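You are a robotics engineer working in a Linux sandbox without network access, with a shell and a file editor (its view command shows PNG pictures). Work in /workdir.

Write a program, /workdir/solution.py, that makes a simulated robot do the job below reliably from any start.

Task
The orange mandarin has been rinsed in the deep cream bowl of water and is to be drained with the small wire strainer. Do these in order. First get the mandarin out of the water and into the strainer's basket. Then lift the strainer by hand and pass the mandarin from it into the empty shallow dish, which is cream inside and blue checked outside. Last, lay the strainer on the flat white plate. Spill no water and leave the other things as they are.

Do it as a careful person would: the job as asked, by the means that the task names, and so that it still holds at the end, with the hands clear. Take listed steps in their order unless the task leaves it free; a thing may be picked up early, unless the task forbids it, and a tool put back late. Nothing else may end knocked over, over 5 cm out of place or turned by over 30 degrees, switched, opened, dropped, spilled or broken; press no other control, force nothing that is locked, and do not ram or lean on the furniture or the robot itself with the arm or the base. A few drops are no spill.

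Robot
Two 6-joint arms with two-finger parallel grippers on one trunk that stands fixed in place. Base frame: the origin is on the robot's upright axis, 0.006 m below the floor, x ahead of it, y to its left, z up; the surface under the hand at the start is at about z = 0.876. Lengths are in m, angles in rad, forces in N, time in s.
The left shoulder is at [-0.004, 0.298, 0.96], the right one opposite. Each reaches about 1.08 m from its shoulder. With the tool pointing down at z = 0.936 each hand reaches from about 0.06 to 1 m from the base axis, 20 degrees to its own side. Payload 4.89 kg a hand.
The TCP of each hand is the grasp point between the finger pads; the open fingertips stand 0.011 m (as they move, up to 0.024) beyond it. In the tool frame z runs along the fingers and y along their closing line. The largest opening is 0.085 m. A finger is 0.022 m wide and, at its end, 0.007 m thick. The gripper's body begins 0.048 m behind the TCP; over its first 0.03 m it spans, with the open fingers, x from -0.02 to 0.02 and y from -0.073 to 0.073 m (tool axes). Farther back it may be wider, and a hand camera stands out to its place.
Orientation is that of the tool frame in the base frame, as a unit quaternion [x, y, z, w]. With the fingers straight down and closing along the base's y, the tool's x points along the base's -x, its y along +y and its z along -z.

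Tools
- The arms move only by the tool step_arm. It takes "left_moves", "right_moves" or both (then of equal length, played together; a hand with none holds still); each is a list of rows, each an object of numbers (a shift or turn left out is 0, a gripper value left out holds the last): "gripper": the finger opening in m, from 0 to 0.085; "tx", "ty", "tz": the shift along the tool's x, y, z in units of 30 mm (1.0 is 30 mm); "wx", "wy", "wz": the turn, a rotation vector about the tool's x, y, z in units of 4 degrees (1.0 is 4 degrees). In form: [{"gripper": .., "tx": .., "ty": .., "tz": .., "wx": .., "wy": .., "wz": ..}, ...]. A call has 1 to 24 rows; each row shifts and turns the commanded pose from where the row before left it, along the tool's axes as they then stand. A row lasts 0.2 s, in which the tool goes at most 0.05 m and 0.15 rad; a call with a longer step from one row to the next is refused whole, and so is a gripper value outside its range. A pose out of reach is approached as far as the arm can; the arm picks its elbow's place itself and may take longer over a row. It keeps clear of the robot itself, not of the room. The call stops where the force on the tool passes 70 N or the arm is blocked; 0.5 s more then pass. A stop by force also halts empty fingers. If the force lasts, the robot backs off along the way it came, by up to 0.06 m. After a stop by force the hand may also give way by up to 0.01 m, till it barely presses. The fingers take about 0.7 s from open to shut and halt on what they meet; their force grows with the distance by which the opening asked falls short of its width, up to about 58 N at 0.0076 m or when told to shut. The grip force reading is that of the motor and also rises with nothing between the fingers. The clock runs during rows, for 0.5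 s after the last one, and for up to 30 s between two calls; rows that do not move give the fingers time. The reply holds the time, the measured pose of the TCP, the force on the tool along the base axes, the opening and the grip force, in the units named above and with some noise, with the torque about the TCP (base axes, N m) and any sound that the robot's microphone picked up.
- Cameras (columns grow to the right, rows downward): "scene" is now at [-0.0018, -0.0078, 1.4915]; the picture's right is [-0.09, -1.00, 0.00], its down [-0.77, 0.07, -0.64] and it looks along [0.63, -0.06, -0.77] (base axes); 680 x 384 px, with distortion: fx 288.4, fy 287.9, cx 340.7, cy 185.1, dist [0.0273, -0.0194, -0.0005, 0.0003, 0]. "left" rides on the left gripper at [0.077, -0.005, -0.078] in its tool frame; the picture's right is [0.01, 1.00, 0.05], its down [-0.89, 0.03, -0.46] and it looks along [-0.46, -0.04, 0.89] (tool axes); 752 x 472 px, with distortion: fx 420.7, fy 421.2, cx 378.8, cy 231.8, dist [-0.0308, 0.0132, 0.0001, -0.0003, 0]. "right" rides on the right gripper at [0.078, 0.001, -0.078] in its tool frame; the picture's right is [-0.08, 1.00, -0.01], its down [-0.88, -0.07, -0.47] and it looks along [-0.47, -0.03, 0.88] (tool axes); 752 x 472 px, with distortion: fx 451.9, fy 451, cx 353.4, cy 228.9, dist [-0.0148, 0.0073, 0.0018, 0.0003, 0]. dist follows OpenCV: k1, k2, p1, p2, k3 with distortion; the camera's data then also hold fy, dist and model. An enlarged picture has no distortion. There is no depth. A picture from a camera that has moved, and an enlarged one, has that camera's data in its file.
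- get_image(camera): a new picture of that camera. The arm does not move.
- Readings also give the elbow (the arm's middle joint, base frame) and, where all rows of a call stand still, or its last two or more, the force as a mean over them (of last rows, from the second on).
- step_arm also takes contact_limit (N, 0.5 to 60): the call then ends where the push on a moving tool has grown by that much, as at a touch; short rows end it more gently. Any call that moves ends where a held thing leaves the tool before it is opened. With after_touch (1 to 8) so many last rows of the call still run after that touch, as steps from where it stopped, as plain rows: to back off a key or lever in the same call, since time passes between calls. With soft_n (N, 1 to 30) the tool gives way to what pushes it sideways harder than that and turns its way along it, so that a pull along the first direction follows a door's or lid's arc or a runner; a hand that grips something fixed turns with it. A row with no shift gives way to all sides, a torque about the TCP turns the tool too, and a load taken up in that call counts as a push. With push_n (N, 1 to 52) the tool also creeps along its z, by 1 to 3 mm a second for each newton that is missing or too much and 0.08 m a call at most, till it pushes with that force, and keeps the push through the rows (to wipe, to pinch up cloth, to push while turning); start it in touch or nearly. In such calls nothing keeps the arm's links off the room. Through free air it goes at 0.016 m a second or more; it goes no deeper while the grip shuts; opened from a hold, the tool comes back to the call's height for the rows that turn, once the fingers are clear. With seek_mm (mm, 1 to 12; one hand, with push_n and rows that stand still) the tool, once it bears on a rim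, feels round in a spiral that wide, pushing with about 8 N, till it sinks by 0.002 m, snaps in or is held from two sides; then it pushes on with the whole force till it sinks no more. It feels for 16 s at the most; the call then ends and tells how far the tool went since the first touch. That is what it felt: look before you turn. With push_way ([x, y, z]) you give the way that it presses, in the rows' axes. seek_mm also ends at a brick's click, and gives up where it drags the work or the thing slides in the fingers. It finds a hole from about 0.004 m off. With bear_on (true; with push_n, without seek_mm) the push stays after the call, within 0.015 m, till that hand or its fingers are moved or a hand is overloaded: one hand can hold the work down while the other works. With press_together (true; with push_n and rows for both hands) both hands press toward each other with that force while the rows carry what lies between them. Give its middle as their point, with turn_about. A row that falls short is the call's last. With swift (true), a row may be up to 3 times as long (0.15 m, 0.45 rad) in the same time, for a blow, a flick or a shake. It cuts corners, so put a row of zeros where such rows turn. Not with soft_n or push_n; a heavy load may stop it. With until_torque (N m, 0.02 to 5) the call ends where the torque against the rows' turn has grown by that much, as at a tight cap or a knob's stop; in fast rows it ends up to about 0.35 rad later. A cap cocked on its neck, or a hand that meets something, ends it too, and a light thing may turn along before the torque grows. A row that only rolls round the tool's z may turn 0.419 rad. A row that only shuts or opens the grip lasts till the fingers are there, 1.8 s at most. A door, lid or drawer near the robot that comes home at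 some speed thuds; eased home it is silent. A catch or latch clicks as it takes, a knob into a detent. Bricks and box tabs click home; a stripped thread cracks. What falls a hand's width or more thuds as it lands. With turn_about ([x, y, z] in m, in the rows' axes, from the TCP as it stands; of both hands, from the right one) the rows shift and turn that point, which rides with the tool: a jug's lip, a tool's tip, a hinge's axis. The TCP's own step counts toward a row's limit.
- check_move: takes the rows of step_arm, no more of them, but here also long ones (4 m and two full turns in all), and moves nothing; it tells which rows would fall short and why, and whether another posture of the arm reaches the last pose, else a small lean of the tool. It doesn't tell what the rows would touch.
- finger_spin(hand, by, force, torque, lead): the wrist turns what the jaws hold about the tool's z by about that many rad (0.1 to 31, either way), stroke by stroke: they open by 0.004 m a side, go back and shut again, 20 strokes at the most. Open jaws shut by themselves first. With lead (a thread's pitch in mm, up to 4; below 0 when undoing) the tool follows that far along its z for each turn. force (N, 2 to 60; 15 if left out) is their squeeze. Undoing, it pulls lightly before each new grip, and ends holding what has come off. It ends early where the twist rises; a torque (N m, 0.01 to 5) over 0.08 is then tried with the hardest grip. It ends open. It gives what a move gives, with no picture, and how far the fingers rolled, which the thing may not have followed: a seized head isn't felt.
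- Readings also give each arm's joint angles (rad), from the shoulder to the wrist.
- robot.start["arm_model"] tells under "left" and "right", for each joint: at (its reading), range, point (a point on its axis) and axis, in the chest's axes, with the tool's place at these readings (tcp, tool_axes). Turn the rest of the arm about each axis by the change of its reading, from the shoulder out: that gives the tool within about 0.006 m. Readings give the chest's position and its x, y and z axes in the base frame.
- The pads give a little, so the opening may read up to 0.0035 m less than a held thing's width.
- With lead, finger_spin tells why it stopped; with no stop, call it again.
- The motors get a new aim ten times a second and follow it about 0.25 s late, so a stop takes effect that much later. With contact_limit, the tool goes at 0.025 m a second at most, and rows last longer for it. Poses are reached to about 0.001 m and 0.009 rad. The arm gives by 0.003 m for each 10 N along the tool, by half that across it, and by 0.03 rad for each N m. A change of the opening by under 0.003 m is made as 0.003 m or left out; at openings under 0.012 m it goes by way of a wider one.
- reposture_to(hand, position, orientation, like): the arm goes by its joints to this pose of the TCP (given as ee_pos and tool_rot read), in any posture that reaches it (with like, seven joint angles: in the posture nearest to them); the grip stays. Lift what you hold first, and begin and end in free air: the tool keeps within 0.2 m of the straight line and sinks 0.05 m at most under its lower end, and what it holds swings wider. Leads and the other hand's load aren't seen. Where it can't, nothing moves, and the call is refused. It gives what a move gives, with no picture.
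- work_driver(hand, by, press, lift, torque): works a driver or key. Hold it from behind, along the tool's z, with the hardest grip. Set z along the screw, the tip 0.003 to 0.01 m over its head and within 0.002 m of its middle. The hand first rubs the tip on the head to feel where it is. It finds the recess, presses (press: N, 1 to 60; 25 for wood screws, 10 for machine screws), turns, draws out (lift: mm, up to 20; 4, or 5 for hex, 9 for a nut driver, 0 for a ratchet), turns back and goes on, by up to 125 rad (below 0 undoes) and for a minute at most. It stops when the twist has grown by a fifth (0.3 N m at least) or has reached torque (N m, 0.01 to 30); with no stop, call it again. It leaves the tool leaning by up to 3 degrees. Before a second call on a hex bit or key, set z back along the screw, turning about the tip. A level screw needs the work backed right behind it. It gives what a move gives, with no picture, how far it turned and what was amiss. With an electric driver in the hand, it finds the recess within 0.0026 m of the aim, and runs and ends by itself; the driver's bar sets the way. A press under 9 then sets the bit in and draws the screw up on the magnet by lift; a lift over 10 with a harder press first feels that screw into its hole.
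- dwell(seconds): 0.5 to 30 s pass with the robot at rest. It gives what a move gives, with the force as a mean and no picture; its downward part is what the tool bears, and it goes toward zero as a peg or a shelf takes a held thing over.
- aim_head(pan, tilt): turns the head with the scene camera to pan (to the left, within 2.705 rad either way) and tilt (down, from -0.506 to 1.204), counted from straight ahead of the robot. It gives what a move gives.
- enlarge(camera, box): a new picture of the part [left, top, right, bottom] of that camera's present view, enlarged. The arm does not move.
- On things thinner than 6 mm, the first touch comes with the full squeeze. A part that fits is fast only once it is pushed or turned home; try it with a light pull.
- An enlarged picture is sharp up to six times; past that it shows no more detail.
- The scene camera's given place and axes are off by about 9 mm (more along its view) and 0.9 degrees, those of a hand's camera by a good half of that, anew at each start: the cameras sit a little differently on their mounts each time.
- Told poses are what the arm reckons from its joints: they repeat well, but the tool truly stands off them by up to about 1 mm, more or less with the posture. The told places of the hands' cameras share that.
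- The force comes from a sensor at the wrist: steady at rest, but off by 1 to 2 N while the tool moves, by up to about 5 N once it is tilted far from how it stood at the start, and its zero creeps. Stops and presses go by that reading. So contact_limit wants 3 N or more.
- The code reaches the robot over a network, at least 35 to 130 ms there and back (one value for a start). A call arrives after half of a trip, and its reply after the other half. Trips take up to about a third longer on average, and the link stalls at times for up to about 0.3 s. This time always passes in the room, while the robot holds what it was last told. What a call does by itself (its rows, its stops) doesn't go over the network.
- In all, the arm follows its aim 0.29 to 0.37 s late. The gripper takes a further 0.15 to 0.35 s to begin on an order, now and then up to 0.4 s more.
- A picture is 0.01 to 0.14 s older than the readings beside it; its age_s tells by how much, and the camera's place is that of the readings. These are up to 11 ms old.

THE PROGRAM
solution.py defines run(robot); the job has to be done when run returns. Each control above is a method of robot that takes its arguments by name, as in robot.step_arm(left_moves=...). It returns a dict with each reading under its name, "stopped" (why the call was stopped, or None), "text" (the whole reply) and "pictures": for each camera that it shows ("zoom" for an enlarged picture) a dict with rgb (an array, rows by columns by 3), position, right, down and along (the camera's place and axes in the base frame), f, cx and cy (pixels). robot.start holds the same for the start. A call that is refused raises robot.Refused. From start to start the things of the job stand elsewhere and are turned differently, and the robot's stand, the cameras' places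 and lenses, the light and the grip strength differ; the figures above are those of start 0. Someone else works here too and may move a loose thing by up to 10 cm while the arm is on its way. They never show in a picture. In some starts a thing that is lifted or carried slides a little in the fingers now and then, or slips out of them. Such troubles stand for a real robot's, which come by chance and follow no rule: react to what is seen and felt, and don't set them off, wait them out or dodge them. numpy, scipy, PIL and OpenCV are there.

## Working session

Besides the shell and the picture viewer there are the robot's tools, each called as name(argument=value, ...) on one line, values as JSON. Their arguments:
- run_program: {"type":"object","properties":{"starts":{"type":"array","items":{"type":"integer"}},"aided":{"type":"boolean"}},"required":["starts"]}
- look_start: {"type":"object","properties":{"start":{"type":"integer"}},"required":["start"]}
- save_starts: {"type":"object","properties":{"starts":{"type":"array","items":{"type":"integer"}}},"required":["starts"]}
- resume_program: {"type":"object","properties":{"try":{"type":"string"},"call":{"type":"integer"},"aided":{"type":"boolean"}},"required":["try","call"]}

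Start 0 reads:
t: 0.0
left_ee_pos: [0.3737, 0.1046, 1.2345]
left_tool_rot: [0.0, 1.0, 0.0, 0.0]
left_force: [0.0, 0.0, 0.0]
left_moment: [0.0, 0.0, 0.0]
left_grip_width: 0.0852
left_grasp_force: 0.1
left_joint angles: [0.482, -0.133, 0.0, 1.457, 1.325, 1.571, 0.482]
left_elbow: [0.0069, 0.44, 1.381]
right_ee_pos: [0.5609, -0.3272, 1.1506]
right_tool_rot: [0.0, 1.0, 0.0, 0.0]
right_force: [0.0, 0.0, 0.0]
right_moment: [0.0, 0.0, 0.0]
right_grip_width: 0.0852
right_grasp_force: 0.0
right_joint angles: [-0.082, 0.0, 0.0, 1.552, 1.552, 1.571, -0.084]
right_elbow: [0.06, -0.413, 1.385]
chest position: [0.0001, -0.0001, 0.9598]
chest axes: [[1.0, 0.0, 0.0], [0.0, 1.0, 0.0], [0.0, 0.0, 1.0]]
head pan, tilt: [-0.093, 0.883]
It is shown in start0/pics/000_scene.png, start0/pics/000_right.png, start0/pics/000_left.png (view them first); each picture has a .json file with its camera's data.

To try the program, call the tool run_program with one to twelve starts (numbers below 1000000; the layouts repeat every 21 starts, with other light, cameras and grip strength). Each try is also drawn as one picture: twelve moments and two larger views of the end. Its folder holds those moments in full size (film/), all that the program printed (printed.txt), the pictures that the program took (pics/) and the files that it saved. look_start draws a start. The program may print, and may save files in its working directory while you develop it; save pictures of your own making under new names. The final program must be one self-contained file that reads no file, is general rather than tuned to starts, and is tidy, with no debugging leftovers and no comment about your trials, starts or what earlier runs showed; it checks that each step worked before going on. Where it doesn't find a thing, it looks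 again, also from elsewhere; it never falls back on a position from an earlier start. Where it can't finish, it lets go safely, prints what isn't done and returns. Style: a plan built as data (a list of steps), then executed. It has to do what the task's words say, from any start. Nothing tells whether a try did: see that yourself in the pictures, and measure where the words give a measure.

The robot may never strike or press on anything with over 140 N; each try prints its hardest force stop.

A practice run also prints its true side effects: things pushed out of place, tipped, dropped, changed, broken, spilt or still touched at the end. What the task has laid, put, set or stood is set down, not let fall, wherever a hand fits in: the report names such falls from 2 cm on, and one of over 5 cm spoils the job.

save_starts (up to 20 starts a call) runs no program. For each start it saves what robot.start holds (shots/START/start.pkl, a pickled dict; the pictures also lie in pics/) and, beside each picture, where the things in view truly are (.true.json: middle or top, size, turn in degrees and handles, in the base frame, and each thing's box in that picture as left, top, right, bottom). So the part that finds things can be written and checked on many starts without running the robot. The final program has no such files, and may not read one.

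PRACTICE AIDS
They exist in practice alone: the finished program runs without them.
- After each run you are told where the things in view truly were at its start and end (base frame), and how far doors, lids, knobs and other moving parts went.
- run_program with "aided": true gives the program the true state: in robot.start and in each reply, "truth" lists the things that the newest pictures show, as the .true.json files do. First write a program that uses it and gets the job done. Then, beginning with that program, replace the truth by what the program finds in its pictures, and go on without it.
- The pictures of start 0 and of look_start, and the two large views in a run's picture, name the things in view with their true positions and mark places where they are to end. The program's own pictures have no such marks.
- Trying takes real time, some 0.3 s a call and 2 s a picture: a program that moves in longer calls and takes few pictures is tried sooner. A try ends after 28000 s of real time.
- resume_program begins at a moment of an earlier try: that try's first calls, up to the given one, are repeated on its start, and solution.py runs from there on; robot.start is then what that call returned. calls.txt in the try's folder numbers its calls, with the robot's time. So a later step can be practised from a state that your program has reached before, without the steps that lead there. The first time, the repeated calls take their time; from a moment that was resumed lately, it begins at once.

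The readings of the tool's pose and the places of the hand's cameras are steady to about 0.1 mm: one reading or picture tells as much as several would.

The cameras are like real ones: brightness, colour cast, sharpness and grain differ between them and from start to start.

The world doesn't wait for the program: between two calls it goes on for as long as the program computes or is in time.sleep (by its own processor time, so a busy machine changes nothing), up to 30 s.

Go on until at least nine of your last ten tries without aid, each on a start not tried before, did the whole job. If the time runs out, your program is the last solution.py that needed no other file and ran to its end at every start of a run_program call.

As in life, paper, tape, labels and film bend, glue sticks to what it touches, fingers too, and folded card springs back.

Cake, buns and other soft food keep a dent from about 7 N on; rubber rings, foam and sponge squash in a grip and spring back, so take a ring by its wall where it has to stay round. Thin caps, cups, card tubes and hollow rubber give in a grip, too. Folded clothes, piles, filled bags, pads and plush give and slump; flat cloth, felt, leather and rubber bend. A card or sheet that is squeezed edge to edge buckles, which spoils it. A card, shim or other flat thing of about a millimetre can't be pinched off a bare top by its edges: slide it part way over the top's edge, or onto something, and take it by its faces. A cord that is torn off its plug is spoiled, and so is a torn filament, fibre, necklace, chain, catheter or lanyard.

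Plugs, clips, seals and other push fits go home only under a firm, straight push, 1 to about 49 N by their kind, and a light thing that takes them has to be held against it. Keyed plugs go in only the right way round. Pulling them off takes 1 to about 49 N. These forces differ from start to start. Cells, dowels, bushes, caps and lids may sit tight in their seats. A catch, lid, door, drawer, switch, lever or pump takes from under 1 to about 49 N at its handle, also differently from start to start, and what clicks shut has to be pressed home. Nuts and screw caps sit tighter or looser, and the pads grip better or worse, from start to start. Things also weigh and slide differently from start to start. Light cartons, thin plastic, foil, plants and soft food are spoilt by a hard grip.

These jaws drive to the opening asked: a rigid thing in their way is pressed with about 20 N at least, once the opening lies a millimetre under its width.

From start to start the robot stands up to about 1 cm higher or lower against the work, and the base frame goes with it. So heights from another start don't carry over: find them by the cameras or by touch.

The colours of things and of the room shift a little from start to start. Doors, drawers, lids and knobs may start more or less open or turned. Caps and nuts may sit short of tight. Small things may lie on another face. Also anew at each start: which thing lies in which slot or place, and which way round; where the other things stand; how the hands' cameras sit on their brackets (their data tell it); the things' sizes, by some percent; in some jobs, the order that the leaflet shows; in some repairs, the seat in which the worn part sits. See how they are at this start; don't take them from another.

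```bash
cd /workdir && ls -laR . | head -50 && cat start0/pics/*.json && nproc && free -g && python3 -c "import cv2, scipy, numpy; print(cv2.__version__, scipy.__version__, numpy.__version__)"; pip list 2>/dev/null
```

```text
.:
total 16
drwxr-xr-x  4 agent agent 4096 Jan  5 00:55 .
drwxr-xr-x 22 root  root  4096 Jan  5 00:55 ..
drwxr-xr-x  2 agent agent 4096 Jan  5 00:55 pics
drwxr-xr-x  3 agent agent 4096 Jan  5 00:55 start0

./pics:
total 8
drwxr-xr-x 2 agent agent 4096 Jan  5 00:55 .
drwxr-xr-x 4 agent agent 4096 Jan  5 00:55 ..

./start0:
total 12
drwxr-xr-x 3 agent agent 4096 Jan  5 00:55 .
drwxr-xr-x 4 agent agent 4096 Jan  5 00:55 ..
drwxr-xr-x 2 agent agent 4096 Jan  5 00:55 pics

./start0/pics:
total 1356
drwxr-xr-x 2 agent agent   4096 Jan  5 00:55 .
drwxr-xr-x 3 agent agent   4096 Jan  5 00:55 ..
-rw-r--r-- 1 agent agent    279 Jan  1  1970 000_left.json
-rw-r--r-- 1 agent agent 481714 Jan  1  1970 000_left.png
-rw-r--r-- 1 agent agent    276 Jan  1  1970 000_right.json
-rw-r--r-- 1 agent agent 513299 Jan  1  1970 000_right.png
-rw-r--r-- 1 agent agent    279 Jan  1  1970 000_scene.json
-rw-r--r-- 1 agent agent 367966 Jan  1  1970 000_scene.png
{"position": [0.2958, 0.0999, 1.3114], "right": [-0.0108, 0.9986, -0.0503], "down": [0.8891, 0.0326, 0.4565], "along": [0.4575, -0.0399, -0.8883], "f": 420.7, "cx": 378.8, "cy": 231.8, "fy": 421.2, "dist": [-0.0308, 0.0132, 0.0001, -0.0003, 0], "model": "radial", "age_s": 0.042}{"position": [0.4834, -0.3262, 1.2288], "right": [0.0819, 0.9966, 0.0056], "down": [0.8798, -0.0749, 0.4694], "along": [0.4682, -0.0335, -0.883], "f": 451.9, "cx": 353.4, "cy": 228.9, "fy": 451.0, "dist": [-0.0148, 0.0073, 0.0018, 0.0003, 0], "model": "radial", "age_s": 0.04}{"position": [-0.0018, -0.0078, 1.4915], "right": [-0.0925, -0.9957,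 0.0], "down": [-0.7689, 0.0714, -0.6354], "along": [0.6327, -0.0588, -0.7722], "f": 288.4, "cx": 340.7, "cy": 185.1, "fy": 287.9, "dist": [0.0273, -0.0194, -0.0005, 0.0003, 0], "model": "radial", "age_s": 0.05}2
               total        used        free      shared  buff/cache   available
Mem:               3           0           3           0           0           3
Swap:              0           0           0
4.12.0 1.16.1 2.3.5
```

View /workdir/start0/pics/000_scene.png

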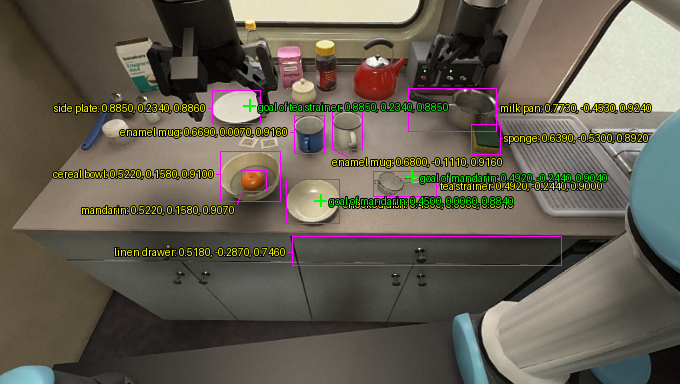

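View /workdir/start0/pics/000_right.png

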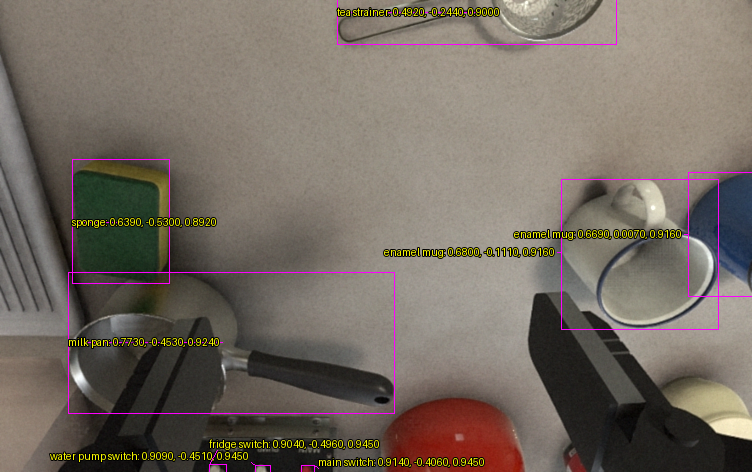

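View /workdir/start0/pics/000_left.png

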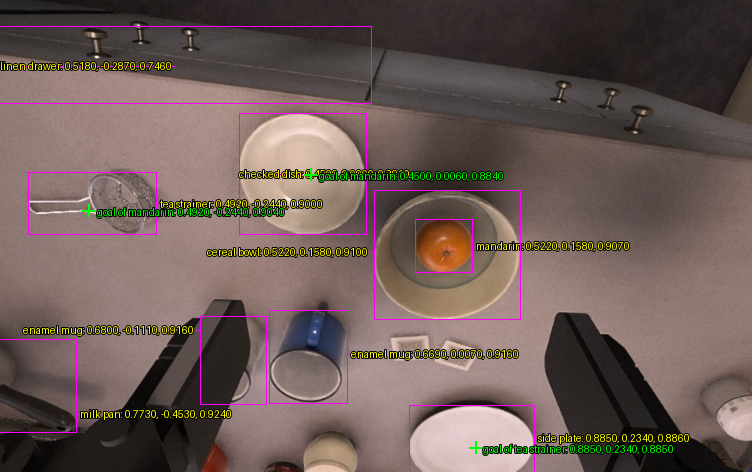

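save_starts(starts=[0,1,2,3,4,5,6,7,8,9,10,11,12,13,14,15,16,17,18,19])

```text
shots/0: start.pkl, pics/000_scene.true.json, pics/000_right.true.json, pics/000_left.true.json
shots/1: start.pkl, pics/000_scene.true.json, pics/000_right.true.json, pics/000_left.true.json
shots/2: start.pkl, pics/000_scene.true.json, pics/000_right.true.json, pics/000_left.true.json
shots/3: start.pkl, pics/000_scene.true.json, pics/000_right.true.json, pics/000_left.true.json
shots/4: start.pkl, pics/000_scene.true.json, pics/000_right.true.json, pics/000_left.true.json
shots/5: start.pkl, pics/000_scene.true.json, pics/000_right.true.json, pics/000_left.true.json
shots/6: start.pkl, pics/000_scene.true.json, pics/000_right.true.json, pics/000_left.true.json
shots/7: start.pkl, pics/000_scene.true.json, pics/000_right.true.json, pics/000_left.true.json
shots/8: start.pkl, pics/000_scene.true.json, pics/000_right.true.json, pics/000_left.true.json
shots/9: start.pkl, pics/000_scene.true.json, pics/000_right.true.json, pics/000_left.true.json
shots/10: start.pkl, pics/000_scene.true.json, pics/000_right.true.json, pics/000_left.true.json
shots/11: start.pkl, pics/000_scene.true.json, pics/000_right.true.json, pics/000_left.true.json
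shots/12: start.pkl, pics/000_scene.true.json, pics/000_right.true.json, pics/000_left.true.json
shots/13: start.pkl, pics/000_scene.true.json, pics/000_right.true.json, pics/000_left.true.json
shots/14: start.pkl, pics/000_scene.true.json, pics/000_right.true.json, pics/000_left.true.json
shots/15: start.pkl, pics/000_scene.true.json, pics/000_right.true.json, pics/000_left.true.json
shots/16: start.pkl, pics/000_scene.true.json, pics/000_right.true.json, pics/000_left.true.json
shots/17: start.pkl, pics/000_scene.true.json, pics/000_right.true.json, pics/000_left.true.json
shots/18: start.pkl, pics/000_scene.true.json, pics/000_right.true.json, pics/000_left.true.json
shots/19: start.pkl, pics/000_scene.true.json, pics/000_right.true.json, pics/000_left.true.json
```

```bash
cd /workdir && ls -R shots/0 && cat shots/0/pics/000_scene.true.json; echo; python3 -c "
import pickle
d=pickle.load(open('shots/0/start.pkl','rb'))
for k,v in d.items():
    if k=='pictures':
        for c,p in v.items():
            print(c,{kk:(vv if kk!='rgb' else vv.shape) for kk,vv in p.items()})
    else: print(repr(k),v)
"
```

```text
shots/0:
pics
start.pkl

shots/0/pics:
000_left.json
000_left.png
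000_left.true.json
000_right.json
000_right.png
000_right.true.json
000_scene.json
000_scene.png
000_scene.true.json
{"time_s": 0.0, "things": [{"name": "mandarin", "centre": [0.522, 0.158, 0.907], "size": [0.062, 0.062, 0.046], "yaw": -112.0, "tilt": 0, "foot_top_z": [0.884, 0.93], "box": [241, 170, 266, 191]}, {"name": "tea strainer", "centre": [0.492, -0.244, 0.9], "size": [0.184, 0.065, 0.047], "yaw": 100.0, "tilt": 0, "foot_top_z": [0.876, 0.923], "handles": [[0.498, -0.284, 0.89]], "box": [373, 171, 436, 196]}, {"name": "checked dish", "centre": [0.45, 0.006, 0.891], "size": [0.132, 0.129, 0.031], "yaw": 119.0, "tilt": 0, "foot_top_z": [0.876, 0.907], "box": [286, 179, 339, 223]}, {"name": "side plate", "centre": [0.885, 0.234, 0.886], "size": [0.19, 0.187, 0.02], "yaw": -120.0, "tilt": 0, "foot_top_z": [0.876, 0.896], "box": [212, 90, 260, 123]}, {"name": "sponge", "centre": [0.639, -0.53, 0.892], "corners": [[0.691, -0.514, 0.905], [0.605, -0.489, 0.879], [0.588, -0.546, 0.893], [0.674, -0.572, 0.905]], "top_z": 0.908, "box": [471, 124, 500, 154]}, {"name": "enamel mug", "centre": [0.68, -0.111, 0.916], "size": [0.118, 0.086, 0.08], "yaw": -171.0, "tilt": 0, "foot_top_z": [0.876, 0.956], "handles": [[0.623, -0.12, 0.927]], "box": [332, 111, 362, 149]}, {"name": "milk pan", "centre": [0.773, -0.453, 0.924], "size": [0.28, 0.141, 0.096], "yaw": 85.0, "tilt": 0, "foot_top_z": [0.876, 0.972], "handles": [[0.777, -0.37, 0.95]], "box": [408, 88, 496, 131]}, {"name": "cereal bowl", "centre": [0.522, 0.158, 0.91], "size": [0.15, 0.148, 0.068], "yaw": -112.0, "tilt": 0, "foot_top_z": [0.876, 0.944], "box": [220, 151, 280, 201]}, {"name": "linen drawer", "centre": [0.518, -0.287, 0.746], "handles": [[0.322, -0.265, 0.776]], "moves": "slides", "axis": [-0.99, 0.11, 0.0], "now":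 0.0, "shut_open": [0.0, 0.36], "box": [292, 236, 561, 265]}, {"name": "main switch", "centre": [0.914, -0.406, 0.945], "handles": [[0.904, -0.405, 0.949]], "moves": "turns", "axis": [0.11, 0.99, 0.0], "pivot": [0.925, -0.407, 0.94], "now": 48.0, "shut_open": [0.0, 48.0]}, {"name": "water pump switch", "centre": [0.909, -0.451, 0.945], "handles": [[0.899, -0.45, 0.949]], "moves": "turns", "axis": [0.11, 0.99, 0.0], "pivot": [0.92, -0.452, 0.94], "now": 48.0, "shut_open": [0.0, 48.0]}, {"name": "enamel mug", "centre": [0.669, 0.007, 0.916], "size": [0.118, 0.086, 0.08], "yaw": 168.0, "tilt": 0, "foot_top_z": [0.876, 0.956], "handles": [[0.614, 0.018, 0.927]], "box": [294, 115, 324, 153]}, {"name": "fridge switch", "centre": [0.904, -0.496, 0.945], "handles": [[0.894, -0.495, 0.949]], "moves": "turns", "axis": [0.11, 0.99, 0.0], "pivot": [0.915, -0.498, 0.94], "now": 48.0, "shut_open": [0.0, 48.0]}]}
'stopped' None
'text' t: 0.0
left_ee_pos: [0.3737, 0.1046, 1.2345]
left_tool_rot: [0.0, 1.0, 0.0, 0.0]
left_force: [0.0, 0.0, 0.0]
left_moment: [0.0, 0.0, 0.0]
left_grip_width: 0.0852
left_grasp_force: 0.1
left_joint angles: [0.482, -0.133, 0.0, 1.457, 1.325, 1.571, 0.482]
left_elbow: [0.0069, 0.44, 1.381]
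right_ee_pos: [0.5609, -0.3272, 1.1506]
right_tool_rot: [0.0, 1.0, 0.0, 0.0]
right_force: [0.0, 0.0, 0.0]
right_moment: [0.0, 0.0, 0.0]
right_grip_width: 0.0852
right_grasp_force: 0.0
right_joint angles: [-0.082, 0.0, 0.0, 1.552, 1.552, 1.571, -0.084]
right_elbow: [0.06, -0.413, 1.385]
chest position: [0.0001, -0.0001, 0.9598]
chest axes: [[1.0, 0.0, 0.0], [0.0, 1.0, 0.0], [0.0, 0.0, 1.0]]
head pan, tilt: [-0.093, 0.883]
't' 0.0
'left_ee_pos' [0.3737, 0.1046, 1.2345]
'left_tool_rot' [0.0, 1.0, 0.0, 0.0]
'left_force' [0.0, 0.0, 0.0]
'left_moment' [0.0, 0.0, 0.0]
'left_grip_width' 0.0852
'left_grasp_force' 0.1
'left_joint angles' [0.482, -0.133, 0.0, 1.457, 1.325, 1.571, 0.482]
'left_elbow' [0.0069, 0.44, 1.381]
'right_ee_pos' [0.5609, -0.3272, 1.1506]
'right_tool_rot' [0.0, 1.0, 0.0, 0.0]
'right_force' [0.0, 0.0, 0.0]
'right_moment' [0.0, 0.0, 0.0]
'right_grip_width' 0.0852
'right_grasp_force' 0.0
'right_joint angles' [-0.082, 0.0, 0.0, 1.552, 1.552, 1.571, -0.084]
'right_elbow' [0.06, -0.413, 1.385]
'chest position' [0.0001, -0.0001, 0.9598]
'chest axes' [[1.0, 0.0, 0.0], [0.0, 1.0, 0.0], [0.0, 0.0, 1.0]]
'head pan, tilt' [-0.093, 0.883]
scene {'position': array([-0.0018, -0.0078,  1.4915]), 'right': array([-0.0925, -0.9957,  0.    ]), 'down': array([-0.7689,  0.0714, -0.6354]), 'along': array([ 0.6327, -0.0588, -0.7722]), 'f': 288.4, 'cx': 340.7, 'cy': 185.1, 'fy': 287.9, 'dist': array([ 0.0273, -0.0194, -0.0005,  0.0003,  0.    ]), 'model': 'radial', 'age_s': 0.05, 'rgb': (384, 680, 3)}
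right {'position': array([ 0.4834, -0.3262,  1.2288]), 'right': array([0.0819, 0.9966, 0.0056]), 'down': array([ 0.8798, -0.0749,  0.4694]), 'along': array([ 0.4682, -0.0335, -0.883 ]), 'f': 451.9, 'cx': 353.4, 'cy': 228.9, 'fy': 451.0, 'dist': array([-0.0148,  0.0073,  0.0018,  0.0003,  0.    ]), 'model': 'radial', 'age_s': 0.04, 'rgb': (472, 752, 3)}
left {'position': array([0.2958, 0.0999, 1.3114]), 'right': array([-0.0108,  0.9986, -0.0503]), 'down': array([0.8891, 0.0326, 0.4565]), 'along': array([ 0.4575, -0.0399, -0.8883]), 'f': 420.7, 'cx': 378.8, 'cy': 231.8, 'fy': 421.2, 'dist': array([-0.0308,  0.0132,  0.0001, -0.0003,  0.    ]), 'model': 'radial', 'age_s': 0.042, 'rgb': (472, 752, 3)}
'arm_model' {'left': {'at': [0.48223, -0.13265, 0.0, 1.45805, 1.32558, 1.5708, 0.48223], 'range': [[-2.96706, 2.96706], [-1.65806, 1.95477], [0.0, 0.0], [0.03491, 2.86234], [-1.15192, 4.76475], [-2.96706, 2.96706], [-3.05433, 3.05433]], 'point': [[0.06, 0.42, 0.0], [-0.004, 0.2977, 0.0], [-0.004, 0.2977, 0.0], [0.007, 0.4399, 0.4213], [0.3439, 0.2635, 0.5165], [0.285, 0.151, 0.5165], [0.3736, 0.1046, 0.4165]], 'axis': [[0.0, 0.0, -1.0], [0.4638, 0.886, 0.0], [0.0, 0.0, 0.0], [0.4638, 0.886, 0.0], [-0.4638, -0.886, 0.0], [0.886, -0.4638, 0.0], [0.0, 0.0, 1.0]], 'slides': [False, False, False, False, False, False, False], 'tcp': [0.3736, 0.1046, 0.2744], 'tool_axes': [[-1.0, 0.0, 0.0], [0.0, 1.0, 0.0], [0.0, 0.0, -1.0]]}, 'right': {'at': [-0.0829, -0.00052, 0.0, 1.55195, 1.5516, 1.57132, -0.08325], 'range': [[-2.96706, 2.96706], [-1.65806, 1.95477], [0.0, 0.0], [0.03491, 2.86234], [-1.15192, 4.76475], [-2.96706, 2.96706], [-3.05433, 3.05433]], 'point': [[0.06, -0.42, 0.0], [0.0714, -0.2825, 0.0], [0.0714, -0.2825, 0.0], [0.0603, -0.413, 0.425], [0.4509, -0.4454, 0.4326], [0.4614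, -0.3189, 0.4326], [0.5611, -0.3272, 0.3326]], 'axis': [[0.0, 0.0, 1.0], [0.0828, 0.9966, 0.0], [0.0, 0.0, 0.0], [0.0828, 0.9966, 0.0], [-0.0828, -0.9966, 0.0], [-0.9966, 0.0828, -0.0002], [0.0001, -0.0005, -1.0]], 'slides': [False, False, False, False, False, False, False], 'tcp': [0.5611, -0.3273, 0.1906], 'tool_axes': [[-1.0, -0.0004, -0.0001], [-0.0004, 1.0, -0.0005], [0.0001, -0.0005, -1.0]]}}
```

save_starts(starts=[20])

```text
shots/20: start.pkl, pics/000_scene.true.json, pics/000_right.true.json, pics/000_left.true.json
```

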